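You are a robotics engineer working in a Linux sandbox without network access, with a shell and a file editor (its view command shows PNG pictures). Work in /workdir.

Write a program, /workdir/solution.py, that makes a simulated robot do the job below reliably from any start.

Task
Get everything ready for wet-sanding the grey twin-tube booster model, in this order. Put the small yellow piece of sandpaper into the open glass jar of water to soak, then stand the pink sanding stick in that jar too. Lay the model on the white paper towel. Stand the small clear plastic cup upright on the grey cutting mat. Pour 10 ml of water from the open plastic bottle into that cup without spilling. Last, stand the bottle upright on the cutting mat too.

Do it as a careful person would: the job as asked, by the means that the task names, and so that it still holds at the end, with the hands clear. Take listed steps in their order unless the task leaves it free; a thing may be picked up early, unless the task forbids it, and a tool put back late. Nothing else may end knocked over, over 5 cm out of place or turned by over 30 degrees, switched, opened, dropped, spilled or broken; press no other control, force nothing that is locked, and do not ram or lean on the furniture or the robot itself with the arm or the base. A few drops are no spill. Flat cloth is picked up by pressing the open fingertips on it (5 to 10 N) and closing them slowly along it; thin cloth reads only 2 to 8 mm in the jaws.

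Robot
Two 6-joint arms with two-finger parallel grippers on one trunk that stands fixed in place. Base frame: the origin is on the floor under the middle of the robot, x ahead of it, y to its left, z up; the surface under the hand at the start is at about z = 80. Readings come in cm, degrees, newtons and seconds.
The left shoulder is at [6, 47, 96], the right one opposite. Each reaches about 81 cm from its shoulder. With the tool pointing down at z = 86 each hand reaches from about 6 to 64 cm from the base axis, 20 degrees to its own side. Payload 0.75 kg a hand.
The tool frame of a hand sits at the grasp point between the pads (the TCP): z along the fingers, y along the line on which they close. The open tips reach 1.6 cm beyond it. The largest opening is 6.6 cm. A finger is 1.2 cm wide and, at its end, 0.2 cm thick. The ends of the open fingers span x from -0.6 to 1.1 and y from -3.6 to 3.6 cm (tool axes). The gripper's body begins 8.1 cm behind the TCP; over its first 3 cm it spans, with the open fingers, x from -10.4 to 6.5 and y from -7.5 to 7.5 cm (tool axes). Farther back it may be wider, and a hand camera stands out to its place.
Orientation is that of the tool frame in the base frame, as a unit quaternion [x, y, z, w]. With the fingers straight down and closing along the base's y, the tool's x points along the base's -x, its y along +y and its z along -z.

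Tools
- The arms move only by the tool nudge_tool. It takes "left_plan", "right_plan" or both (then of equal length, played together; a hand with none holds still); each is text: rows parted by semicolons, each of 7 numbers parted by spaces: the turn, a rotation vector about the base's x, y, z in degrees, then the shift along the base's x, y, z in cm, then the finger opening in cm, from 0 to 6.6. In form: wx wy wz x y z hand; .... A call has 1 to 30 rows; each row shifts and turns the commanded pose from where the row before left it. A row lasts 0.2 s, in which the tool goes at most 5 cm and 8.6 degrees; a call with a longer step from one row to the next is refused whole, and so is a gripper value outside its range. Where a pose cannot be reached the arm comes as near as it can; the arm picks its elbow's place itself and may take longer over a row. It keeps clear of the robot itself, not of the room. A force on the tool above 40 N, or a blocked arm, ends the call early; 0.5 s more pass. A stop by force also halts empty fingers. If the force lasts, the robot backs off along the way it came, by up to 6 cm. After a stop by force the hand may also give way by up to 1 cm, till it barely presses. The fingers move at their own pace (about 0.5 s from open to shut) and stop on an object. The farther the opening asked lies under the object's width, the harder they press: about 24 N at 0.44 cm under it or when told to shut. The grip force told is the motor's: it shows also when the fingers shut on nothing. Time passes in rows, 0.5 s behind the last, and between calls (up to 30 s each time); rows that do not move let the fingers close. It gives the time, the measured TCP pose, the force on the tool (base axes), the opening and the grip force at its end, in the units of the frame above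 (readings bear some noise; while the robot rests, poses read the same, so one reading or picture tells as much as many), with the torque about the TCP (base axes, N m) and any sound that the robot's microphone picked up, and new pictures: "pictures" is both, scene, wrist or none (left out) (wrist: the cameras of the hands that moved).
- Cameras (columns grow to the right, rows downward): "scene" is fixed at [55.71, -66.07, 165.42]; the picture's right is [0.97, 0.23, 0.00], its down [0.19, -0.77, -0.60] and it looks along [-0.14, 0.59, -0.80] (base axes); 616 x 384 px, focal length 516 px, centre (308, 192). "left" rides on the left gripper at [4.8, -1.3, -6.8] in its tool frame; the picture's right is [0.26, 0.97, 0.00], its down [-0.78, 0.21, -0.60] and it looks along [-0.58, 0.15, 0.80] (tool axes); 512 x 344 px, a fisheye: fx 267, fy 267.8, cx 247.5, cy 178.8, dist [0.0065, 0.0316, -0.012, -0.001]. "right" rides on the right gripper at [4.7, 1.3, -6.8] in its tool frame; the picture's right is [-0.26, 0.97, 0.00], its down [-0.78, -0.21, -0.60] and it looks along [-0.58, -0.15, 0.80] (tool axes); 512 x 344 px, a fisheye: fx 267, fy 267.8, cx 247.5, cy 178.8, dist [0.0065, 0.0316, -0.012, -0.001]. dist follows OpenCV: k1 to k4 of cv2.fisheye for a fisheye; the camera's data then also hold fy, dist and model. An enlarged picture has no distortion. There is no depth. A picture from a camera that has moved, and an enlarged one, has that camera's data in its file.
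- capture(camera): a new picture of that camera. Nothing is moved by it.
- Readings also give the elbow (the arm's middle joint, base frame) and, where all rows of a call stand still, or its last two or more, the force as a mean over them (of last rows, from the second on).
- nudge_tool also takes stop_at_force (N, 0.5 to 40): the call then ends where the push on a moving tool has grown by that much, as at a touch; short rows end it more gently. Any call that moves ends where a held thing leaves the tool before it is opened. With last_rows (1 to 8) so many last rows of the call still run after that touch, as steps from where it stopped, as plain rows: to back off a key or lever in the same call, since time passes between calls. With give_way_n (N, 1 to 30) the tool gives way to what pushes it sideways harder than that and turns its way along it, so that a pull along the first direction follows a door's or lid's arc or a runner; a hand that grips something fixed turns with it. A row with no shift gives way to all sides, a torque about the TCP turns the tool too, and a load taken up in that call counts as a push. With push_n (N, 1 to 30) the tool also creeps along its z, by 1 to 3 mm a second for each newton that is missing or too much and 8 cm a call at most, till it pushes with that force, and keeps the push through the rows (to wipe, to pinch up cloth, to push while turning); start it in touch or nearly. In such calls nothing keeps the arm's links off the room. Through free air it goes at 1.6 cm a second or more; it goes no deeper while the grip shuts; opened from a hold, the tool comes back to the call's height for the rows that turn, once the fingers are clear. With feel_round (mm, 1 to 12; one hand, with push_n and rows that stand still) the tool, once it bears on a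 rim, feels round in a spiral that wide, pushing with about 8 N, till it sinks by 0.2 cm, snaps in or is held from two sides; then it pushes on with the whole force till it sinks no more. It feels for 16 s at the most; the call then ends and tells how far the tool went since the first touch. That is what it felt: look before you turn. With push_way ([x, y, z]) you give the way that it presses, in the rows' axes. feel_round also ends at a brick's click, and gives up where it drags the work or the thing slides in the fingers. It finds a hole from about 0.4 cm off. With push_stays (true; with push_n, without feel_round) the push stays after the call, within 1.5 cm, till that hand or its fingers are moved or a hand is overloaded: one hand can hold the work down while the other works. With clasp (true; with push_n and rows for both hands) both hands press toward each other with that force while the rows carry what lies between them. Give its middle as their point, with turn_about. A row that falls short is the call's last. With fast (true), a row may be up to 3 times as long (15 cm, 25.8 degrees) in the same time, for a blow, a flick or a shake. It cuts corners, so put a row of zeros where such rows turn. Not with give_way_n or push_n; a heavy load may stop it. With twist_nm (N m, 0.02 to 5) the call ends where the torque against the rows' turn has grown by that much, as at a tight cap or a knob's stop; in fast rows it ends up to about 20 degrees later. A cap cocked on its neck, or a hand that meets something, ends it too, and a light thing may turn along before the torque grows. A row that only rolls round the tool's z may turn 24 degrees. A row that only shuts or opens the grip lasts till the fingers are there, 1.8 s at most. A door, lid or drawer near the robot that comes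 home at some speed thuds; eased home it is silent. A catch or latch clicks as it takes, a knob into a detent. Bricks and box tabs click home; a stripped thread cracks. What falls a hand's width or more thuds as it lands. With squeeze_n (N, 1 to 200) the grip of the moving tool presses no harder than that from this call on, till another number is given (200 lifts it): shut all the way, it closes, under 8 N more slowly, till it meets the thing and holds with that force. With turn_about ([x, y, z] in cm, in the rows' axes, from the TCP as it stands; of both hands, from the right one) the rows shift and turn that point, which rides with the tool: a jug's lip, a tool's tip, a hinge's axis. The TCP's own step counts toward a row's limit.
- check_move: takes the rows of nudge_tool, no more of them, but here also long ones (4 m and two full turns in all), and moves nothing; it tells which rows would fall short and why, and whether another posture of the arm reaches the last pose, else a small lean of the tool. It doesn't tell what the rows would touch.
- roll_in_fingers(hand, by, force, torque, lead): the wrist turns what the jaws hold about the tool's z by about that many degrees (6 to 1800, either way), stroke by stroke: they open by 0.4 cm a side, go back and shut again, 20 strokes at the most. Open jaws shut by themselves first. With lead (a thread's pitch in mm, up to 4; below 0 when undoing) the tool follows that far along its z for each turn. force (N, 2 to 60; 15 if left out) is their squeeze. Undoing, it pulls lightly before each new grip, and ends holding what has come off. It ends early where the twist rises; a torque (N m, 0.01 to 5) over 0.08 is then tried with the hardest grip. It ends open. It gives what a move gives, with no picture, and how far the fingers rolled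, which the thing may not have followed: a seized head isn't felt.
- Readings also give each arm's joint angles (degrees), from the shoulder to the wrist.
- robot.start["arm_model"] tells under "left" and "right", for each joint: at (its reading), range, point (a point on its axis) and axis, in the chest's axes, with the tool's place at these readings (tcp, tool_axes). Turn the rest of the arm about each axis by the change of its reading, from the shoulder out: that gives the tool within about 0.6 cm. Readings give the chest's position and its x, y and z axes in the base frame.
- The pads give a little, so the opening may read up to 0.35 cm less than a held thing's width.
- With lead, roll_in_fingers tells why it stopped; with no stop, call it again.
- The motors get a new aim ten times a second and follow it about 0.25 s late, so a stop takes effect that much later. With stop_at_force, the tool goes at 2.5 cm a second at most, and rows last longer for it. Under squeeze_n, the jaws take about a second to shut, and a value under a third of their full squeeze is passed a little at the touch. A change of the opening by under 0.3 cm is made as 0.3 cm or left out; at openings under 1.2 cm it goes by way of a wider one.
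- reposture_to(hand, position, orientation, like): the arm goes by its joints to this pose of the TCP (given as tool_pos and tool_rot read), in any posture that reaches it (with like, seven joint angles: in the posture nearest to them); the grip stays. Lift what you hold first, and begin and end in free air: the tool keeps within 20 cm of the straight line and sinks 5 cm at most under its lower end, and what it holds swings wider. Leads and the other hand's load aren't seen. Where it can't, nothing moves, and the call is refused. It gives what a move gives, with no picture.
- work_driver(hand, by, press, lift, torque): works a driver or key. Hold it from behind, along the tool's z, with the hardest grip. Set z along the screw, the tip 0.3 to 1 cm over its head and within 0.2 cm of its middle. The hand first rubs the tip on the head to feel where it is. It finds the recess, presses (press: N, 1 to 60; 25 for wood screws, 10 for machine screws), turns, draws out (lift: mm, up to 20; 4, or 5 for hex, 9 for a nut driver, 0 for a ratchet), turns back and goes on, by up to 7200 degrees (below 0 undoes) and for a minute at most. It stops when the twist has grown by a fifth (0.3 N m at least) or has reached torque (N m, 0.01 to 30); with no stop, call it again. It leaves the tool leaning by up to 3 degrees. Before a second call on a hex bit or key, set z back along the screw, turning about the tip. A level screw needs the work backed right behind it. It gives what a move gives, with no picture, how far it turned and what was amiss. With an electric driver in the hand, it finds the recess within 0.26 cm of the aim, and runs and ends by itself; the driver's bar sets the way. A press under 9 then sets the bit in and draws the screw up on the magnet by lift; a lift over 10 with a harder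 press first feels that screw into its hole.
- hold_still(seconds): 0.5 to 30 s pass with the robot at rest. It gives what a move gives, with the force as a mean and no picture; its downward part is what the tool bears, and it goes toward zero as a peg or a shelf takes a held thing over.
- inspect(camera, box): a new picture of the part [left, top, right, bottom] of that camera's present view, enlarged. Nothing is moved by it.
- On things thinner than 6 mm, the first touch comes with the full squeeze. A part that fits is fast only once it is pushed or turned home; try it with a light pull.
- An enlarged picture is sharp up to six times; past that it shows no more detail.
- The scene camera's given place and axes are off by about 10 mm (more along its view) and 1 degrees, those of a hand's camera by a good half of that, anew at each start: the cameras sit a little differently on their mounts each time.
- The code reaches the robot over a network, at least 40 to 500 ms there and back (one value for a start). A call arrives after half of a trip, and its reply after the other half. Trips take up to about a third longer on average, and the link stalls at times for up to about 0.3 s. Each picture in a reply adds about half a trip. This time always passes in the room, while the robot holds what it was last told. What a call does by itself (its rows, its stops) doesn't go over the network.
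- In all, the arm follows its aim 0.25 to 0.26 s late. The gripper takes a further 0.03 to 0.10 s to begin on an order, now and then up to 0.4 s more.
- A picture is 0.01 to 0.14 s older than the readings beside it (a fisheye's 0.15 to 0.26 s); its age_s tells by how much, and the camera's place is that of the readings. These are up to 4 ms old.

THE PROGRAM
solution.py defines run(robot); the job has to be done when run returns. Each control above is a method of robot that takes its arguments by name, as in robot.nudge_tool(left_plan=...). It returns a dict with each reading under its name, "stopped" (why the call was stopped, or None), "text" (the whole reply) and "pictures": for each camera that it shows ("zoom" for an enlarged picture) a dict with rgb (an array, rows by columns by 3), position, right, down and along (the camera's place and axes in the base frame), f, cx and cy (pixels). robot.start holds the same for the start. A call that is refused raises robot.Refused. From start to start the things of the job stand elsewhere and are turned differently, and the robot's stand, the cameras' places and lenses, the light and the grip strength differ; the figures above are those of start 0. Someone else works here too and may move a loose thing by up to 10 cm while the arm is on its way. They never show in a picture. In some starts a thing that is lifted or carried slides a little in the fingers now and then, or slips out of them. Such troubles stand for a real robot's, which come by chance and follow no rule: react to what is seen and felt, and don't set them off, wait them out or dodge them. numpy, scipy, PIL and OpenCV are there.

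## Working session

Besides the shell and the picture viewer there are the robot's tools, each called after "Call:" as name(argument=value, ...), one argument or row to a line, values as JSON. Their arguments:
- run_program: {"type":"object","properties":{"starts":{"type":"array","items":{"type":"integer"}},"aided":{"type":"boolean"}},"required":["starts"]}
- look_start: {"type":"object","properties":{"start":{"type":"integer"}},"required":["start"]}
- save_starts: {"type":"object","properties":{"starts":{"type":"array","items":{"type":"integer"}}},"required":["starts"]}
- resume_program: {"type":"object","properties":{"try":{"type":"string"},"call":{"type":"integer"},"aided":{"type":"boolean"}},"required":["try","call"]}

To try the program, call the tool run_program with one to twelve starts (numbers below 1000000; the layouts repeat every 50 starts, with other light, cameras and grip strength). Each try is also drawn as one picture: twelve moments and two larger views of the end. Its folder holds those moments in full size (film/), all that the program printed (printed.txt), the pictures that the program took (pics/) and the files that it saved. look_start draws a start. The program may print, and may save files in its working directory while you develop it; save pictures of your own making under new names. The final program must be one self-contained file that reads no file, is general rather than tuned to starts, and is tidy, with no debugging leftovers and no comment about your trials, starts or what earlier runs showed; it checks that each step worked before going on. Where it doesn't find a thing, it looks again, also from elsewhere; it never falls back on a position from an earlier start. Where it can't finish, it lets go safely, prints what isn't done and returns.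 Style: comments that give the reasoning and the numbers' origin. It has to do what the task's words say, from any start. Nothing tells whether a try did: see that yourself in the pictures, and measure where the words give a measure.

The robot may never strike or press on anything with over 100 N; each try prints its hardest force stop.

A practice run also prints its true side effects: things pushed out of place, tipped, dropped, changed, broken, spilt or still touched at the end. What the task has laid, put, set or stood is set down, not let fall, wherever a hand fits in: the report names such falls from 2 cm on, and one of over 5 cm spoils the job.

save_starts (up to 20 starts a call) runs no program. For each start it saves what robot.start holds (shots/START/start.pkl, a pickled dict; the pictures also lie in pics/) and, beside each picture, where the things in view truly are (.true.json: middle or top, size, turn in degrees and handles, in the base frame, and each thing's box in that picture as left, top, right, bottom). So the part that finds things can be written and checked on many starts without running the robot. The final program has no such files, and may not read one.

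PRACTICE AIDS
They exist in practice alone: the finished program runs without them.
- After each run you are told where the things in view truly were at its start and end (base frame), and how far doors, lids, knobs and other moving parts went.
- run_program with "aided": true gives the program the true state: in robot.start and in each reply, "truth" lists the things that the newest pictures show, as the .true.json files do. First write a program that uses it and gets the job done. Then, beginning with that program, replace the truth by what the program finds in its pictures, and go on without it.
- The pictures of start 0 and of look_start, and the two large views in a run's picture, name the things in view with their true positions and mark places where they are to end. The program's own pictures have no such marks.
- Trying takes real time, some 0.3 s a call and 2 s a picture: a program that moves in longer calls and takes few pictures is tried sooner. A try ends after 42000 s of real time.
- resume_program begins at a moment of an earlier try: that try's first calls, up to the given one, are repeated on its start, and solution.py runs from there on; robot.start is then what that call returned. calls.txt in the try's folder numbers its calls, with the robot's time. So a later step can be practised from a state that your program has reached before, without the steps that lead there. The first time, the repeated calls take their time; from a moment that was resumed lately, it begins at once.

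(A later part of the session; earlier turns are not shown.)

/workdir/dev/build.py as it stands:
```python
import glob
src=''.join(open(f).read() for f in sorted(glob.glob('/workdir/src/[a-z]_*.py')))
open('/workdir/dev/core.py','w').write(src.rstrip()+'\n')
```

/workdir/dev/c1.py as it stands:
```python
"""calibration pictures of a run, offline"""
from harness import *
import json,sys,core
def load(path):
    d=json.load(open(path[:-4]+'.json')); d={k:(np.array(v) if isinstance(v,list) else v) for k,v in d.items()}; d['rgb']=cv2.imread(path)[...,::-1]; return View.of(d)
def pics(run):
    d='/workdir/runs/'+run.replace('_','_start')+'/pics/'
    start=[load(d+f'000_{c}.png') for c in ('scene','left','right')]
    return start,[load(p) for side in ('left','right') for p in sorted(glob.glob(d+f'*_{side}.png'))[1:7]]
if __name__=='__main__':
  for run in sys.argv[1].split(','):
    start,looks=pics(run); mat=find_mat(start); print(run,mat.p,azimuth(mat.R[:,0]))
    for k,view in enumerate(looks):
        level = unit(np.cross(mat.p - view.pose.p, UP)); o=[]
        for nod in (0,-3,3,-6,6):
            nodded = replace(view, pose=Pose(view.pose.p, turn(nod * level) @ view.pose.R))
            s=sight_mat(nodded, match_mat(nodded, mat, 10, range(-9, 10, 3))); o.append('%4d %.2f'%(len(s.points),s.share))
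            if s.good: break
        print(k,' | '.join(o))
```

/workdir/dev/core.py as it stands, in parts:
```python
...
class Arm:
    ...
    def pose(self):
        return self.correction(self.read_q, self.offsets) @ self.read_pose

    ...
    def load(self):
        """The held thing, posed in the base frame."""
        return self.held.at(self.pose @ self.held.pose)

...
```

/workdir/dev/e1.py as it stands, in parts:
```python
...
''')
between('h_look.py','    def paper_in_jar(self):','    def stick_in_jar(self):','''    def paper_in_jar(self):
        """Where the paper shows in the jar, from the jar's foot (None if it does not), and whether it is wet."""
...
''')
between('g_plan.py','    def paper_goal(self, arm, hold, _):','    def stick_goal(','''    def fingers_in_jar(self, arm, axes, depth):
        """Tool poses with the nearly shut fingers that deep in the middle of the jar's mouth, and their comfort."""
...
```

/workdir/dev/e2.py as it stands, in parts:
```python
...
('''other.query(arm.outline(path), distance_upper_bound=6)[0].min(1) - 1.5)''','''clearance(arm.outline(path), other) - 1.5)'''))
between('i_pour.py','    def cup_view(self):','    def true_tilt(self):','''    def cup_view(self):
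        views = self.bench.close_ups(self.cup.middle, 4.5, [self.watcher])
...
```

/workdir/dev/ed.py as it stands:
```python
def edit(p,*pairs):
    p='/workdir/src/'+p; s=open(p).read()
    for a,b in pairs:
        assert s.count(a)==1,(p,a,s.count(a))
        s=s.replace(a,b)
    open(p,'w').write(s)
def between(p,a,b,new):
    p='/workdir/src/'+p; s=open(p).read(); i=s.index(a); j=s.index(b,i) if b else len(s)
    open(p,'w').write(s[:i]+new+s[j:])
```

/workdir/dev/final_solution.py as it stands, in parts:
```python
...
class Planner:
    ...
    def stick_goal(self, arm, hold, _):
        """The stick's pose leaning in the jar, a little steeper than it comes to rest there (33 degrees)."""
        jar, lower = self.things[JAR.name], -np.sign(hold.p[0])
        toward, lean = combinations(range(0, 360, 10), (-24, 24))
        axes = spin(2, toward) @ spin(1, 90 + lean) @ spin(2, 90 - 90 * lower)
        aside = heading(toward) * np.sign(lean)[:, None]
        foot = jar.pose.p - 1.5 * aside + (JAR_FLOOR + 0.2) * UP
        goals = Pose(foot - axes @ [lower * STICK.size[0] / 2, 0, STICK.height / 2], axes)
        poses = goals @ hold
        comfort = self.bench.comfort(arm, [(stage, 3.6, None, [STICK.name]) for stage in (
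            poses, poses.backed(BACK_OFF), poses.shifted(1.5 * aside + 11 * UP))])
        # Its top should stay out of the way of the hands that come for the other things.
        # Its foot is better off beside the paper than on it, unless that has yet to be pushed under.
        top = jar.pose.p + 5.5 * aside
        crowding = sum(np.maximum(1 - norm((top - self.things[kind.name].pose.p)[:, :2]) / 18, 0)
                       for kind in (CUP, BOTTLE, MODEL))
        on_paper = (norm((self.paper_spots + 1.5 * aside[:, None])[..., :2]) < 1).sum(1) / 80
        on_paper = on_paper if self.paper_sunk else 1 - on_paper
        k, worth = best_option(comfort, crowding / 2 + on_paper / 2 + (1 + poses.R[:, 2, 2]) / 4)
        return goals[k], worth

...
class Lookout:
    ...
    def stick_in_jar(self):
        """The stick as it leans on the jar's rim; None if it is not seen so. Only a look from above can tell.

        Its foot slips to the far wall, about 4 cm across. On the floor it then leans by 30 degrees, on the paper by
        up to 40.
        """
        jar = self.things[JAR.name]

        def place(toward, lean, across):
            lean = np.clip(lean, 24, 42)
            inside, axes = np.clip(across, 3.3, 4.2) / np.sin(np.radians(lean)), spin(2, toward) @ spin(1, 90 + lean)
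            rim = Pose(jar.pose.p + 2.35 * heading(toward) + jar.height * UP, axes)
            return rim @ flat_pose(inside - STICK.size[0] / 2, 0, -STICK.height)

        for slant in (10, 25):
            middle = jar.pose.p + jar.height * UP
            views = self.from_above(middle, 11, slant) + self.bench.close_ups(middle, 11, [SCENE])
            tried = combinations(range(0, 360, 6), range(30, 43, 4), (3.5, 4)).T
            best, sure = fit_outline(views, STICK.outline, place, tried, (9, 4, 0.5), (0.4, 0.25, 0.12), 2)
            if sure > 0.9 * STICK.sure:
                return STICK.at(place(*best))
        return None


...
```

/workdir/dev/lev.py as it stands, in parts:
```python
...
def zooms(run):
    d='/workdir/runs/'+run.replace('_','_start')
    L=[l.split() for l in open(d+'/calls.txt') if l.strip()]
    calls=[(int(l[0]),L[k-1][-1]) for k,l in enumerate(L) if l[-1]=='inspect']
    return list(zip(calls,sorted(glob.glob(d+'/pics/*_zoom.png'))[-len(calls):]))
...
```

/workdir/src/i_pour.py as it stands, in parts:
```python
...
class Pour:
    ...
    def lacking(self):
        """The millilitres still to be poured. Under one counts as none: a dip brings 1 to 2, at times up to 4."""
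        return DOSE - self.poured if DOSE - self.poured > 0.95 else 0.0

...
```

```bash
cd /workdir/dev; export OMP_NUM_THREADS=1; python3 - <<'E'
from ed import edit
edit('g_plan.py',("comes to rest there (33 degrees).","comes to rest there (30 to 40 degrees)."))
edit('h_look.py',('''Its foot slips to the far wall, about 4 cm across. On the floor it then leans by 30 degrees, on the paper by
        up to 40.''','''Let go, its foot slips to the far wall, about 4 cm across, and rides up that by as much as 2 cm. It then
        leans by 30 to 40 degrees.'''))
edit('i_pour.py',("Under one counts as none: a dip brings 1 to 2, at times up to 4.","Under 0.8 counts as none: a dip brings 1 to 2, at times up to 4."),("DOSE - self.poured > 0.95","DOSE - self.poured > 0.8"))
E
python3 build.py; python3 final.py; diff old/solution_053.py final_solution.py; cp final_solution.py ../solution.py; cp final_solution.py old/solution_061.py; python3 -m py_compile ../solution.py; md5sum ../solution.py
```

```text
2156 lines; long: []
1358c1358
<         """The stick's pose leaning in the jar, a little steeper than it comes to rest there (33 degrees)."""
---
>         """The stick's pose leaning in the jar, a little steeper than it comes to rest there (30 to 40 degrees)."""
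1660,1661c1660,1661
<         Its foot slips to the far wall, about 4 cm across. On the floor it then leans by 30 degrees, on the paper by
<         up to 40.
---
>         Let go, its foot slips to the far wall, about 4 cm across, and rides up that by as much as 2 cm. It then
>         leans by 30 to 40 degrees.
1703,1704c1703,1704
<         """The millilitres still to be poured. Under one counts as none: a dip brings 1 to 2, at times up to 4."""
<         return DOSE - self.poured if DOSE - self.poured > 0.95 else 0.0
---
>         """The millilitres still to be poured. Under 0.8 counts as none: a dip brings 1 to 2, at times up to 4."""
>         return DOSE - self.poured if DOSE - self.poured > 0.8 else 0.0
384f4511ff4be531b2225ced3da652cc  ../solution.py
```

Call:
run_program(
  starts=[2006,2011,2024,2030,2035,2012,2026,2038,2003,2018],
  aided=false,
)

```text
start 2006: the program ran to its end; ended at 525 s after 266 calls; force stops 0; side effects: none; picture: runs/061_start2006/film.png
truly, at the start (base frame, cm): curled sandpaper middle [33.5, -21.5, 80.2], its own corners [[33.5, -18.6, 80.0], [30.8, -22.6, 80.0], [33.6, -24.4, 80.0], [36.2, -20.4, 80.0]], 100% lying open; rinse jar middle [42.5, -20.3, 83.7], turned 56.0 degrees; fine sanding stick middle [25.7, -10.1, 80.4], turned 147.0 degrees; twin booster model middle [60.3, -15.4, 81.8], turned -126.0 degrees; paper towel middle [41.0, -42.0, 80.0], its own corners [[32.4, -28.6, 80.3], [34.1, -56.4, 80.1], [49.6, -55.5, 80.0], [47.9, -27.6, 80.3]], 100% lying open; water cup middle [45.5, 7.7, 81.9], turned 171.0 degrees; cutting mat top [67.5, -14.0, 80.2], turned -90.0 degrees; water bottle middle [41.9, -4.6, 88.1], turned -100.0 degrees; display base middle [58.0, -52.5, 81.0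], turned -90.0 degrees; unpainted model wing middle [55.0, 17.5, 80.2], turned -95.0 degrees; cutting mat middle [67.2, -19.9, 80.1], turned -90.0 degrees; stirring stick middle [51.5, 27.0, 80.1], turned -87.0 degrees; black clamp handle middle [62.5, 10.5, 80.7], turned to -0.0 degrees (shut 0.0, open 40.0); spring clamp middle [63.7, 11.7, 80.6], turned -52.0 degrees
truly, at the end (base frame, cm): curled sandpaper middle [42.9, -20.6, 82.5], its own corners [[40.5, -22.0, 82.1], [45.0, -21.3, 83.6], [45.1, -19.9, 82.9], [41.4, -19.5, 80.4]], 69% lying open; rinse jar middle [42.5, -20.3, 83.7], turned 56.0 degrees; fine sanding stick middle [25.7, -10.1, 80.4], turned 147.0 degrees; twin booster model middle [60.3, -15.4, 81.8], turned -126.0 degrees; paper towel middle [41.0, -42.0, 80.0], its own corners [[32.4, -28.6, 80.3], [34.1, -56.4, 80.1], [49.6, -55.5, 80.0], [47.9, -27.6, 80.3]], 100% lying open; water cup middle [45.5, 7.7, 81.9], turned 171.0 degrees; cutting mat top [67.5, -14.0, 80.2], turned -90.0 degrees; water bottle middle [41.9, -4.6, 88.1], turned -100.0 degrees; paint shaker plug middle [35.0, 60.3, 88.0], turned 0.0 degrees
truly, parts that move: black clamp handle turns from 0 (shut) to 40 (open) degrees: -0 at the start, -0 to -0 on the way, -0 at the end; shaker switch turns from -13 (shut) to 13 (open) degrees: -13 at the start, -13 to -13 on the way, -13 at the end; booth fan switch turns from -13 (shut) to 13 (open) degrees: -13 at the start, -13 to -13 on the way, -13 at the end; booth light switch turns from -13 (shut) to 13 (open) degrees: -13 at the start, -13 to -13 on the way, -13 at the end
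done: sandpaper into the jar
trying again, as the sanding stick is not in the fingers, which read 0.42 cm
the sanding stick is 1.0 cm from where it was taken to be
trying again, as the sanding stick is not in the fingers, which read 0.42 cm
trying again, as the sanding stick is not in the fingers, which read 0.42 cm
trying again, as the sanding stick is not in the fingers, which read 0.42 cm
giving up, as 4 tries with the sanding stick failed
not done: sanding stick into the jar; model onto the towel; cup onto the mat; 10 ml into the cup, bottle onto the mat

start 2011: the program ran to its end; ended at 656 s after 379 calls; force stops 0; side effects: none; picture: runs/061_start2011/film.png
truly, at the start (base frame, cm): curled sandpaper middle [33.5, -21.5, 80.2], its own corners [[33.5, -18.6, 80.0], [30.8, -22.6, 80.0], [33.6, -24.4, 80.0], [36.2, -20.4, 80.0]], 100% lying open; rinse jar middle [42.1, -20.3, 83.7], turned 118.0 degrees; fine sanding stick middle [25.3, -9.7, 80.4], turned 89.0 degrees; twin booster model middle [60.3, -15.3, 81.8], turned -126.0 degrees; paper towel middle [41.0, -42.0, 80.0], its own corners [[32.4, -28.5, 80.3], [34.1, -56.4, 80.1], [49.6, -55.5, 80.0], [47.9, -27.6, 80.3]], 100% lying open; water cup middle [33.7, -11.9, 81.9], turned 149.0 degrees; cutting mat top [67.5, -14.0, 80.2], turned -90.0 degrees; water bottle middle [38.4, -2.6, 88.1], turned -105.0 degrees; unpainted model wing middle [55.0, 17.5, 80.2], turned -95.0 degrees; stirring stick middle [51.5, 27.0, 80.1], turned -87.0 degrees; black clamp handle middle [62.5, 10.5, 80.7], turned to -0.0 degrees (shut 0.0, open 40.0); spring clamp middle [63.7, 11.7, 80.6], turned -52.0 degrees
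truly, at the end (base frame, cm): curled sandpaper middle [42.2, -20.3, 80.8], its own corners [[40.1, -22.0, 80.4], [44.6, -20.8, 80.4], [44.4, -19.5, 80.6], [39.9, -18.8, 80.7]], 85% lying open; rinse jar middle [42.1, -20.3, 83.7], turned 118.0 degrees; fine sanding stick middle [42.8, -21.8, 87.3], turned 113.0 degrees; twin booster model middle [41.1, -41.9, 81.7], turned -87.0 degrees; paper towel middle [41.1, -42.0, 80.0], its own corners [[32.7, -28.4, 80.4], [34.1, -56.4, 80.1], [49.5, -55.6, 80.0], [48.1, -27.7, 80.3]], 100% lying open; water cup middle [55.6, -7.0, 82.1], turned 176.0 degrees; cutting mat top [67.5, -14.0, 80.2], turned -90.0 degrees; water bottle middle [58.8, -0.3, 88.3], turned -47.0 degrees; paint shaker plug middle [35.0, 60.3, 88.0], turned 0.0 degrees
truly, parts that move: black clamp handle turns from 0 (shut) to 40 (open) degrees: -0 at the start, -0 to -0 on the way, -0 at the end; shaker jar holder turns from -50 (shut) to 50 (open) degrees: 0 at the start, 0 to 0 on the way, 0 at the end; shaker switch turns from -13 (shut) to 13 (open) degrees: -13 at the start, -13 to -13 on the way, -13 at the end
done: sandpaper into the jar
done: sanding stick into the jar
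done: model onto the towel
done: cup onto the mat
poured 11.0 ml
done: 10 ml into the cup, bottle onto the mat

start 2024: the program ran to its end; ended at 592 s after 385 calls; force stops 0; side effects: none; picture: runs/061_start2024/film.png
truly, at the start (base frame, cm): curled sandpaper middle [33.5, -16.5, 80.2], its own corners [[33.5, -13.6, 80.0], [30.8, -17.6, 80.0], [33.6, -19.4, 80.0], [36.2, -15.4, 80.0]], 100% lying open; rinse jar middle [40.1, -13.7, 83.7], turned 95.0 degrees; fine sanding stick middle [29.2, 1.3, 80.4], turned 5.0 degrees; twin booster model middle [60.3, -10.4, 81.8], turned -126.0 degrees; paper towel middle [41.0, -37.0, 80.0], its own corners [[32.4, -23.6, 80.3], [34.1, -51.4, 80.1], [49.6, -50.5, 80.0], [47.9, -22.6, 80.3]], 100% lying open; water cup middle [46.5, 0.7, 81.9], turned 119.0 degrees; cutting mat top [67.5, -9.0, 80.2], turned -90.0 degrees; water bottle middle [40.4, 9.9, 88.1], turned 86.0 degrees; unpainted model wing middle [55.0, 22.5, 80.2], turned -95.0 degrees; stirring stick middle [51.5, 32.0, 80.1], turned -87.0 degrees; black clamp handle middle [62.5, 15.5, 80.7], turned to -0.0 degrees (shut 0.0, open 40.0)
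truly, at the end (base frame, cm): curled sandpaper middle [40.0, -13.3, 81.8], its own corners [[37.8, -15.0, 81.8], [42.4, -14.0, 82.3], [42.3, -12.3, 81.6], [37.8, -12.3, 80.6]], 73% lying open; rinse jar middle [40.1, -13.7, 83.7], turned 95.0 degrees; fine sanding stick middle [41.1, -15.1, 87.5], turned 126.0 degrees; twin booster model middle [41.0, -36.7, 81.7], turned -87.0 degrees; paper towel middle [41.0, -37.0, 80.0], its own corners [[32.4, -23.5, 80.4], [34.0, -51.4, 80.1], [49.5, -50.5, 80.0], [47.9, -22.6, 80.3]], 100% lying open; water cup middle [55.7, -6.7, 82.1], turned 98.0 degrees; cutting mat top [67.5, -9.0, 80.2], turned -90.0 degrees; water bottle middle [58.8, -13.0, 88.3], turned 18.0 degrees
truly, parts that move: black clamp handle turns from 0 (shut) to 40 (open) degrees: -0 at the start, -0 to -0 on the way, -0 at the end; shaker switch turns from -13 (shut) to 13 (open) degrees: -13 at the start, -13 to -13 on the way, -13 at the end
done: sandpaper into the jar
done: sanding stick into the jar
done: model onto the towel
done: cup onto the mat
poured 10.2 ml
done: 10 ml into the cup, bottle onto the mat

start 2030: the program ran to its end; ended at 633 s after 401 calls; force stops 0; side effects: none; picture: runs/061_start2030/film.png
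truly, at the start (base frame, cm): curled sandpaper middle [33.5, -11.5, 80.2], its own corners [[33.5, -8.6, 80.0], [30.8, -12.6, 80.0], [33.6, -14.4, 80.0], [36.2, -10.4, 80.0]], 100% lying open; rinse jar middle [44.2, -8.3, 83.7], turned 64.0 degrees; fine sanding stick middle [28.2, 11.6, 80.4], turned 114.0 degrees; twin booster model middle [60.3, -5.3, 81.8], turned -126.0 degrees; paper towel middle [41.0, -32.0, 80.0], its own corners [[32.4, -18.5, 80.3], [34.1, -46.4, 80.1], [49.6, -45.5, 80.0], [47.9, -17.6, 80.3]], 100% lying open; water cup middle [45.6, 3.1, 81.9], turned -1.0 degrees; cutting mat top [67.5, -4.0, 80.2], turned -90.0 degrees; water bottle middle [45.4, 12.8, 88.1], turned -171.0 degrees; unpainted model wing middle [55.0, 27.5, 80.2], turned -95.0 degrees; cutting mat middle [67.2, -9.9, 80.1], turned -90.0 degrees; stirring stick middle [51.5, 37.0, 80.1], turned -87.0 degrees
truly, at the end (base frame, cm): curled sandpaper middle [44.2, -8.0, 81.1], its own corners [[41.6, -7.7, 80.4], [45.7, -6.2, 81.5], [46.7, -7.7, 81.7], [42.7, -10.0, 82.2]], 69% lying open; rinse jar middle [44.2, -8.3, 83.7], turned 64.0 degrees; fine sanding stick middle [44.1, -10.2, 87.6], turned 87.0 degrees; twin booster model middle [40.7, -31.8, 81.7], turned -89.0 degrees; paper towel middle [40.9, -32.0, 80.0], its own corners [[32.5, -18.5, 80.4], [33.9, -46.4, 80.1], [49.4, -45.6, 80.0], [47.9, -17.7, 80.3]], 100% lying open; water cup middle [55.4, 3.0, 82.1], turned 28.0 degrees; cutting mat top [67.5, -4.0, 80.2], turned -90.0 degrees; water bottle middle [62.0, 8.1, 88.3], turned -117.0 degrees
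truly, parts that move: black clamp handle turns from 0 (shut) to 40 (open) degrees: -0 at the start, -0 to -0 on the way, -0 at the end; shaker switch turns from -13 (shut) to 13 (open) degrees: -13 at the start, -13 to -13 on the way, -13 at the end
done: sandpaper into the jar
done: sanding stick into the jar
done: model onto the towel
done: cup onto the mat
poured 9.6 ml
the bottle has moved in the fingers
trying again, as the bottle cannot be brought to its place as it is held
the bottle has moved in the fingers
done: 10 ml into the cup, bottle onto the mat

start 2035: the program ran to its end; ended at 526 s after 363 calls; force stops 0; side effects: none; picture: runs/061_start2035/film.png
truly, at the start (base frame, cm): curled sandpaper middle [33.5, -16.5, 80.2], its own corners [[33.5, -13.6, 80.0], [30.8, -17.6, 80.0], [33.6, -19.4, 80.0], [36.2, -15.4, 80.0]], 100% lying open; rinse jar middle [43.0, -7.0, 83.7], turned 117.0 degrees; fine sanding stick middle [26.9, 1.8, 80.4], turned 66.0 degrees; twin booster model middle [60.3, -10.3, 81.8], turned -126.0 degrees; paper towel middle [41.0, -37.0, 80.0], its own corners [[32.4, -23.5, 80.3], [34.1, -51.4, 80.1], [49.6, -50.5, 80.0], [47.9, -22.6, 80.3]], 100% lying open; water cup middle [37.0, 10.1, 81.9], turned -137.0 degrees; cutting mat top [67.5, -9.0, 80.2], turned -90.0 degrees; water bottle middle [39.9, 22.7, 88.1], turned 144.0 degrees; unpainted model wing middle [55.0, 22.5, 80.2], turned -95.0 degrees; stirring stick middle [51.5, 32.0, 80.1], turned -87.0 degrees
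truly, at the end (base frame, cm): curled sandpaper middle [43.1, -7.1, 81.4], its own corners [[41.2, -8.9, 82.3], [45.6, -7.5, 81.5], [45.0, -5.8, 80.5], [40.6, -6.7, 80.4]], 63% lying open; rinse jar middle [43.0, -7.0, 83.7], turned 117.0 degrees; fine sanding stick middle [43.1, -8.6, 87.1], turned -84.0 degrees; twin booster model middle [41.3, -36.4, 81.7], turned -82.0 degrees; paper towel middle [41.2, -37.0, 80.0], its own corners [[32.3, -23.7, 80.3], [34.7, -51.6, 80.1], [50.1, -50.2, 80.0], [47.6, -22.4, 80.3]], 100% lying open; water cup middle [53.7, 4.5, 82.1], turned -176.0 degrees; cutting mat top [67.5, -9.0, 80.2], turned -90.0 degrees; water bottle middle [62.0, 2.9, 88.3], turned -152.0 degrees
truly, parts that move: black clamp handle turns from 0 (shut) to 40 (open) degrees: -0 at the start, -0 to -0 on the way, -0 at the end; shaker switch turns from -13 (shut) to 13 (open) degrees: -13 at the start, -13 to -13 on the way, -13 at the end; shaker jar holder turns from -50 (shut) to 50 (open) degrees: 0 at the start, 0 to 0 on the way, 0 at the end
done: sandpaper into the jar
done: sanding stick into the jar
done: model onto the towel
done: cup onto the mat
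poured 10.3 ml
done: 10 ml into the cup, bottle onto the mat

start 2012: the program ran to its end; ended at 657 s after 359 calls; force stops 0; side effects: none; picture: runs/061_start2012/film.png
truly, at the start (base frame, cm): curled sandpaper middle [33.5, -16.5, 80.2], its own corners [[33.5, -13.6, 80.0], [30.8, -17.6, 80.0], [33.6, -19.4, 80.0], [36.2, -15.4, 80.0]], 100% lying open; rinse jar middle [27.5, -9.3, 83.7], turned 48.0 degrees; fine sanding stick middle [31.2, 2.8, 80.4], turned 164.0 degrees; twin booster model middle [60.3, -10.3, 81.8], turned -126.0 degrees; paper towel middle [41.0, -37.0, 80.0], its own corners [[32.4, -23.5, 80.3], [34.1, -51.4, 80.1], [49.6, -50.5, 80.0], [47.9, -22.6, 80.3]], 100% lying open; water cup middle [42.4, -8.1, 81.9], turned -43.0 degrees; cutting mat top [67.5, -9.0, 80.2], turned -90.0 degrees; water bottle middle [45.0, 14.1, 88.1], turned 89.0 degrees; unpainted model wing middle [55.0, 22.5, 80.2], turned -95.0 degrees; stirring stick middle [51.5, 32.0, 80.1], turned -87.0 degrees; black clamp handle middle [62.5, 15.5, 80.7], turned to -0.0 degrees (shut 0.0, open 40.0)
truly, at the end (base frame, cm): curled sandpaper middle [27.5, -9.2, 81.0], its own corners [[25.2, -8.0, 82.0], [29.8, -8.6, 81.7], [29.7, -10.1, 80.5], [25.2, -10.6, 80.5]], 66% lying open; rinse jar middle [27.5, -9.3, 83.7], turned 48.0 degrees; fine sanding stick middle [27.1, -10.9, 87.2], turned -103.0 degrees; twin booster model middle [41.3, -36.5, 81.7], turned -85.0 degrees; paper towel middle [41.3, -37.0, 80.0], its own corners [[32.4, -23.7, 80.4], [34.7, -51.6, 80.1], [50.1, -50.3, 80.0], [47.9, -22.5, 80.3]], 100% lying open; water cup middle [54.0, -8.4, 82.1], turned -6.0 degrees; cutting mat top [67.5, -9.0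, 80.2], turned -90.0 degrees; water bottle middle [55.6, 2.7, 88.3], turned 55.0 degrees
truly, parts that move: black clamp handle turns from 0 (shut) to 40 (open) degrees: -0 at the start, -0 to -0 on the way, -0 at the end; shaker jar holder turns from -50 (shut) to 50 (open) degrees: 0 at the start, 0 to 0 on the way, 0 at the end; shaker switch turns from -13 (shut) to 13 (open) degrees: -13 at the start, -13 to -13 on the way, -13 at the end
done: sandpaper into the jar
done: sanding stick into the jar
done: model onto the towel
done: cup onto the mat
poured 10.4 ml
done: 10 ml into the cup, bottle onto the mat

start 2026: the program ran to its end; ended at 506 s after 350 calls; force stops 0; side effects: none; picture: runs/061_start2026/film.png
truly, at the start (base frame, cm): curled sandpaper middle [38.5, -21.5, 80.2], its own corners [[38.5, -18.6, 80.0], [35.8, -22.6, 80.0], [38.6, -24.4, 80.0], [41.2, -20.4, 80.0]], 100% lying open; rinse jar middle [47.4, -17.2, 83.7], turned -154.0 degrees; fine sanding stick middle [34.2, -10.0, 80.4], turned 53.0 degrees; twin booster model middle [65.3, -15.4, 81.8], turned -126.0 degrees; paper towel middle [46.0, -42.0, 80.0], its own corners [[37.4, -28.6, 80.3], [39.1, -56.4, 80.1], [54.6, -55.5, 80.0], [52.9, -27.6, 80.3]], 100% lying open; water cup middle [50.5, -4.3, 81.9], turned 130.0 degrees; cutting mat top [72.5, -14.0, 80.2], turned -90.0 degrees; water bottle middle [45.2, 6.5, 88.1], turned 21.0 degrees; unpainted model wing middle [60.0, 17.5, 80.2], turned -95.0 degrees; stirring stick middle [56.5, 27.0, 80.1], turned -87.0 degrees
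truly, at the end (base frame, cm): curled sandpaper middle [47.5, -17.1, 80.8], its own corners [[45.8, -19.3, 80.4], [50.0, -17.1, 80.7], [49.3, -15.6, 80.6], [44.9, -16.2, 80.7]], 82% lying open; rinse jar middle [47.4, -17.2, 83.7], turned -154.0 degrees; fine sanding stick middle [48.3, -18.4, 86.9], turned 129.0 degrees; twin booster model middle [46.1, -40.9, 81.7], turned -86.0 degrees; paper towel middle [46.0, -42.0, 80.0], its own corners [[37.5, -28.5, 80.3], [39.1, -56.4, 80.1], [54.6, -55.5, 80.0], [52.9, -27.6, 80.3]], 100% lying open; water cup middle [59.0, -8.5, 82.1], turned 120.0 degrees; cutting mat top [72.5, -14.0, 80.2], turned -90.0 degrees; water bottle middle [60.6, -21.6, 88.3], turned 15.0 degrees; paint shaker plug middle [40.0, 60.3, 88.0], turned 0.0 degrees
truly, parts that move: shaker switch turns from -13 (shut) to 13 (open) degrees: -13 at the start, -13 to -13 on the way, -13 at the end; black clamp handle turns from 0 (shut) to 40 (open) degrees: -0 at the start, -0 to -0 on the way, -0 at the end; booth fan switch turns from -13 (shut) to 13 (open) degrees: -13 at the start, -13 to -13 on the way, -13 at the end
done: sandpaper into the jar
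done: sanding stick into the jar
done: model onto the towel
done: cup onto the mat
poured 9.9 ml
done: 10 ml into the cup, bottle onto the mat

start 2038: the program ran to its end; ended at 512 s after 371 calls; force stops 0; side effects: none; picture: runs/061_start2038/film.png
truly, at the start (base frame, cm): curled sandpaper middle [33.5, -16.5, 80.2], its own corners [[33.5, -13.6, 80.0], [30.8, -17.6, 80.0], [33.6, -19.4, 80.0], [36.2, -15.4, 80.0]], 100% lying open; rinse jar middle [41.3, -12.2, 83.7], turned -163.0 degrees; fine sanding stick middle [24.3, 4.3, 80.4], turned -45.0 degrees; twin booster model middle [60.3, -10.3, 81.8], turned -126.0 degrees; paper towel middle [41.0, -37.0, 80.0], its own corners [[32.4, -23.5, 80.3], [34.1, -51.4, 80.1], [49.6, -50.5, 80.0], [47.9, -22.6, 80.3]], 100% lying open; water cup middle [34.3, -0.3, 81.9], turned 150.0 degrees; cutting mat top [67.5, -9.0, 80.2], turned -90.0 degrees; water bottle middle [38.5, 13.6, 88.1], turned -118.0 degrees; unpainted model wing middle [55.0, 22.5, 80.2], turned -95.0 degrees; stirring stick middle [51.5, 32.0, 80.1], turned -87.0 degrees
truly, at the end (base frame, cm): rinse jar middle [41.2, -12.0, 83.7], turned -163.0 degrees; fine sanding stick middle [40.7, -10.6, 87.1], turned 109.0 degrees; twin booster model middle [41.1, -36.8, 81.7], turned -84.0 degrees; paper towel middle [41.0, -37.1, 80.0], its own corners [[32.3, -23.8, 80.4], [34.3, -51.6, 80.1], [49.8, -50.5, 80.0], [47.7, -22.6, 80.3]], 100% lying open; water cup middle [53.6, 2.9, 82.1], turned 109.0 degrees; cutting mat top [67.5, -9.0, 80.2], turned -90.0 degrees; water bottle middle [61.6, 2.5, 88.3], turned -49.0 degrees
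truly, parts that move: black clamp handle turns from 0 (shut) to 40 (open) degrees: -0 at the start, -0 to -0 on the way, -0 at the end; shaker switch turns from -13 (shut) to 13 (open) degrees: -13 at the start, -13 to -13 on the way, -13 at the end
done: sandpaper into the jar
done: sanding stick into the jar
done: model onto the towel
done: cup onto the mat
the bottle has moved in the fingers
poured 9.3 ml
done: 10 ml into the cup, bottle onto the mat

start 2003: the program ran to its end; ended at 545 s after 385 calls; force stops 0; side effects: none; picture: runs/061_start2003/film.png
truly, at the start (base frame, cm): curled sandpaper middle [33.5, -16.5, 80.2], its own corners [[33.5, -13.6, 80.0], [30.8, -17.6, 80.0], [33.6, -19.4, 80.0], [36.2, -15.4, 80.0]], 100% lying open; rinse jar middle [41.7, -13.8, 83.7], turned -61.0 degrees; fine sanding stick middle [29.0, 6.8, 80.4], turned -133.0 degrees; twin booster model middle [60.3, -10.4, 81.8], turned -126.0 degrees; paper towel middle [41.0, -37.0, 80.0], its own corners [[32.4, -23.6, 80.3], [34.1, -51.4, 80.1], [49.6, -50.5, 80.0], [47.9, -22.6, 80.3]], 100% lying open; water cup middle [45.5, -2.8, 81.9], turned 175.0 degrees; cutting mat top [67.5, -9.0, 80.2], turned -90.0 degrees; water bottle middle [38.4, 22.2, 88.1], turned 86.0 degrees; unpainted model wing middle [55.0, 22.5, 80.2], turned -95.0 degrees; black clamp handle middle [62.5, 15.5, 80.7], turned to -0.0 degrees (shut 0.0, open 40.0); stirring stick middle [51.5, 32.0, 80.1], turned -87.0 degrees; cutting mat middle [67.2, -14.9, 80.1], turned -90.0 degrees; spring clamp middle [63.7, 16.7, 80.6], turned -52.0 degrees
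truly, at the end (base frame, cm): curled sandpaper middle [41.8, -13.4, 81.1], its own corners [[39.6, -12.6, 82.5], [44.3, -13.2, 81.7], [44.0, -14.1, 80.4], [39.5, -14.6, 80.4]], 52% lying open; rinse jar middle [41.7, -13.8, 83.7], turned -61.0 degrees; fine sanding stick middle [40.7, -12.7, 87.0], turned 132.0 degrees; twin booster model middle [41.1, -36.5, 81.7], turned -86.0 degrees; paper towel middle [41.2, -36.9, 80.0], its own corners [[32.6, -23.5, 80.4], [34.5, -51.4, 80.1], [49.8, -50.3, 80.0], [48.0, -22.6, 80.3]], 100% lying open; water cup middle [55.7, 3.0, 82.1], turned -167.0 degrees; cutting mat top [67.5, -9.0, 80.2], turned -90.0 degrees; water bottle middle [63.6, 2.7, 88.3], turned 151.0 degrees
truly, parts that move: black clamp handle turns from 0 (shut) to 40 (open) degrees: -0 at the start, -0 to -0 on the way, -0 at the end; shaker jar holder turns from -50 (shut) to 50 (open) degrees: 0 at the start, 0 to 0 on the way, 0 at the end; shaker switch turns from -13 (shut) to 13 (open) degrees: -13 at the start, -13 to -13 on the way, -13 at the end; booth fan switch turns from -13 (shut) to 13 (open) degrees: -13 at the start, -13 to -13 on the way, -13 at the end
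done: sandpaper into the jar
done: sanding stick into the jar
done: model onto the towel
done: cup onto the mat
poured 10.4 ml
done: 10 ml into the cup, bottle onto the mat

start 2018: the program ran to its end; ended at 542 s after 369 calls; force stops 0; side effects: none; picture: runs/061_start2018/film.png
truly, at the start (base frame, cm): curled sandpaper middle [33.5, -16.5, 80.2], its own corners [[33.5, -13.6, 80.0], [30.8, -17.6, 80.0], [33.6, -19.4, 80.0], [36.2, -15.4, 80.0]], 100% lying open; rinse jar middle [45.5, -9.1, 83.7], turned 118.0 degrees; fine sanding stick middle [28.0, -7.5, 80.4], turned -163.0 degrees; twin booster model middle [60.3, -10.3, 81.8], turned -126.0 degrees; paper towel middle [41.0, -37.0, 80.0], its own corners [[32.4, -23.5, 80.3], [34.1, -51.4, 80.1], [49.6, -50.5, 80.0], [47.9, -22.6, 80.3]], 100% lying open; water cup middle [39.7, 1.9, 81.9], turned -34.0 degrees; cutting mat top [67.5, -9.0, 80.2], turned -90.0 degrees; water bottle middle [37.7, 15.7, 88.1], turned -9.0 degrees; unpainted model wing middle [55.0, 22.5, 80.2], turned -95.0 degrees; cutting mat middle [67.2, -14.9, 80.1], turned -90.0 degrees; display base middle [58.0, -47.5, 81.0], turned -90.0 degrees; stirring stick middle [51.5, 32.0, 80.1], turned -87.0 degrees; black clamp handle middle [62.5, 15.5, 80.7], turned to -0.0 degrees (shut 0.0, open 40.0)
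truly, at the end (base frame, cm): curled sandpaper middle [45.6, -8.8, 80.8], its own corners [[43.9, -11.0, 80.4], [48.1, -8.9, 80.5], [47.3, -7.2, 80.9], [43.2, -7.9, 81.0]], 77% lying open; rinse jar middle [45.5, -9.1, 83.7], turned 118.0 degrees; fine sanding stick middle [47.4, -10.3, 88.0], turned -32.0 degrees; twin booster model middle [40.8, -36.7, 81.7], turned -89.0 degrees; paper towel middle [40.9, -37.0, 80.0], its own corners [[32.4, -23.5, 80.4], [34.0, -51.4, 80.1], [49.5, -50.5, 80.0], [47.8, -22.6, 80.3]], 100% lying open; water cup middle [53.9, 2.7, 82.1], turned -76.0 degrees; cutting mat top [67.5, -9.0, 80.2], turned -90.0 degrees; water bottle middle [62.3, 2.8, 88.3], turned 49.0 degrees
truly, parts that move: black clamp handle turns from 0 (shut) to 40 (open) degrees: -0 at the start, -0 to -0 on the way, -0 at the end; shaker jar holder turns from -50 (shut) to 50 (open) degrees: 0 at the start, 0 to 0 on the way, 0 at the end; shaker switch turns from -13 (shut) to 13 (open) degrees: -13 at the start, -13 to -13 on the way, -13 at the end; booth fan switch turns from -13 (shut) to 13 (open) degrees: -13 at the start, -13 to -13 on the way, -13 at the end
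done: sandpaper into the jar
done: sanding stick into the jar
done: model onto the towel
done: cup onto the mat
poured 9.5 ml
the bottle has moved in the fingers
done: 10 ml into the cup, bottle onto the mat
```

```bash
cd /workdir/dev; export OMP_NUM_THREADS=1; sed -n '84,135p' ../runs/061_start2006/calls.txt | tr '\n' ';'; echo; python3 - <<'E'
from lev import *
for (c,prev),f in zooms('061_2006'):
    if 84<c<150:
        v=load(f); print(c,prev[:5],os.path.basename(f),v.pose.p.round(1),v.focal[0].round(0),v.pose.R[:,2].round(2))
E
```

```text
84 200.6 s nudge_tool;85 207.3 s nudge_tool;86 208.4 s nudge_tool;87 208.7 s inspect;88 209.1 s inspect;89 209.8 s inspect;90 211.0 s nudge_tool;91 212.0 s nudge_tool;92 213.0 s nudge_tool;93 214.1 s nudge_tool;94 215.1 s nudge_tool;95 218.1 s nudge_tool;96 219.9 s nudge_tool;97 222.1 s nudge_tool;98 224.8 s nudge_tool;99 225.8 s nudge_tool;100 226.1 s inspect;101 226.6 s inspect;102 231.4 s nudge_tool;103 235.6 s nudge_tool;104 236.6 s nudge_tool;105 236.8 s inspect;106 237.2 s inspect;107 238.1 s inspect;108 240.1 s nudge_tool;109 241.1 s nudge_tool;110 241.4 s inspect;111 241.8 s inspect;112 242.6 s inspect;113 244.4 s nudge_tool;114 245.4 s nudge_tool;115 245.7 s inspect;116 246.1 s inspect;117 247.2 s inspect;118 248.9 s nudge_tool;119 250.5 s nudge_tool;120 253.7 s nudge_tool;121 254.7 s nudge_tool;122 255.7 s reposture_to;123 256.6 s nudge_tool;124 258.4 s nudge_tool;125 260.6 s nudge_tool;126 261.6 s reposture_to;127 266.8 s nudge_tool;128 273.0 s nudge_tool;129 274.0 s nudge_tool;130 274.2 s inspect;131 274.6 s inspect;132 277.5 s nudge_tool;133 278.5 s nudge_tool;134 278.8 s inspect;135 279.2 s inspect;
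87 nudge 108_zoom.png [ 16.4  88.4 159.6] 1523.0 [ 0.15 -0.82 -0.56]
88 inspe 109_zoom.png [ 47.1 -21.3 101.4] 223.0 [-0.35  0.1  -0.93]
89 inspe 110_zoom.png [ 47.1 -21.3 101.4] 584.0 [-0.35  0.1  -0.93]
100 nudge 123_zoom.png [ 42.  -20.5 106. ] 670.0 [-0.25  0.12 -0.96]
101 inspe 124_zoom.png [ 16.4  88.4 159.6] 1535.0 [ 0.15 -0.82 -0.56]
105 nudge 128_zoom.png [ 16.4  88.4 159.6] 1929.0 [ 0.15 -0.82 -0.56]
106 inspe 130_zoom.png [ 39.5 -59.4 105.4] 363.0 [ 0.9  -0.14 -0.41]
107 inspe 131_zoom.png [ 39.5 -59.4 105.4] 730.0 [ 0.9  -0.14 -0.41]
110 nudge 134_zoom.png [ 16.4  88.4 159.6] 1929.0 [ 0.15 -0.82 -0.56]
111 inspe 135_zoom.png [ 39.6 -59.6  93.9] 270.0 [ 0.9  -0.13 -0.42]
112 inspe 136_zoom.png [ 39.6 -59.6  93.9] 570.0 [ 0.9  -0.13 -0.42]
115 nudge 139_zoom.png [ 16.4  88.4 159.6] 1929.0 [ 0.15 -0.82 -0.56]
116 inspe 140_zoom.png [ 42.2 -59.4  90.1] 219.0 [ 0.9  -0.13 -0.42]
117 inspe 141_zoom.png [ 42.2 -59.4  90.1] 453.0 [ 0.9  -0.13 -0.42]
130 nudge 156_zoom.png [ 38.6 -17.6 109.2] 416.0 [ 0.01  0.16 -0.99]
131 inspe 157_zoom.png [ 16.4  88.4 159.6] 2302.0 [ 0.15 -0.82 -0.56]
134 nudge 160_zoom.png [ 38.  -12.2 107.7] 413.0 [ 0.03 -0.1  -0.99]
135 inspe 161_zoom.png [ 16.4  88.4 159.6] 2302.0 [ 0.15 -0.82 -0.56]
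138 nudge 165_zoom.png [ 62.  -59.4 107.6] 332.0 [-0.09  0.06 -0.99]
139 inspe 166_zoom.png [ 16.4  88.4 159.6] 1929.0 [ 0.15 -0.82 -0.56]
144 nudge 172_zoom.png [ 16.4  88.4 159.6] 1911.0 [ 0.15 -0.82 -0.56]
145 inspe 173_zoom.png [ 49.4 -60.7 110. ] 373.0 [-0.2   0.12 -0.97]
146 inspe 174_zoom.png [ 49.4 -60.7 110. ] 752.0 [-0.2   0.12 -0.97]
149 nudge 177_zoom.png [ 16.4  88.4 159.6] 1911.0 [ 0.15 -0.82 -0.56]
```

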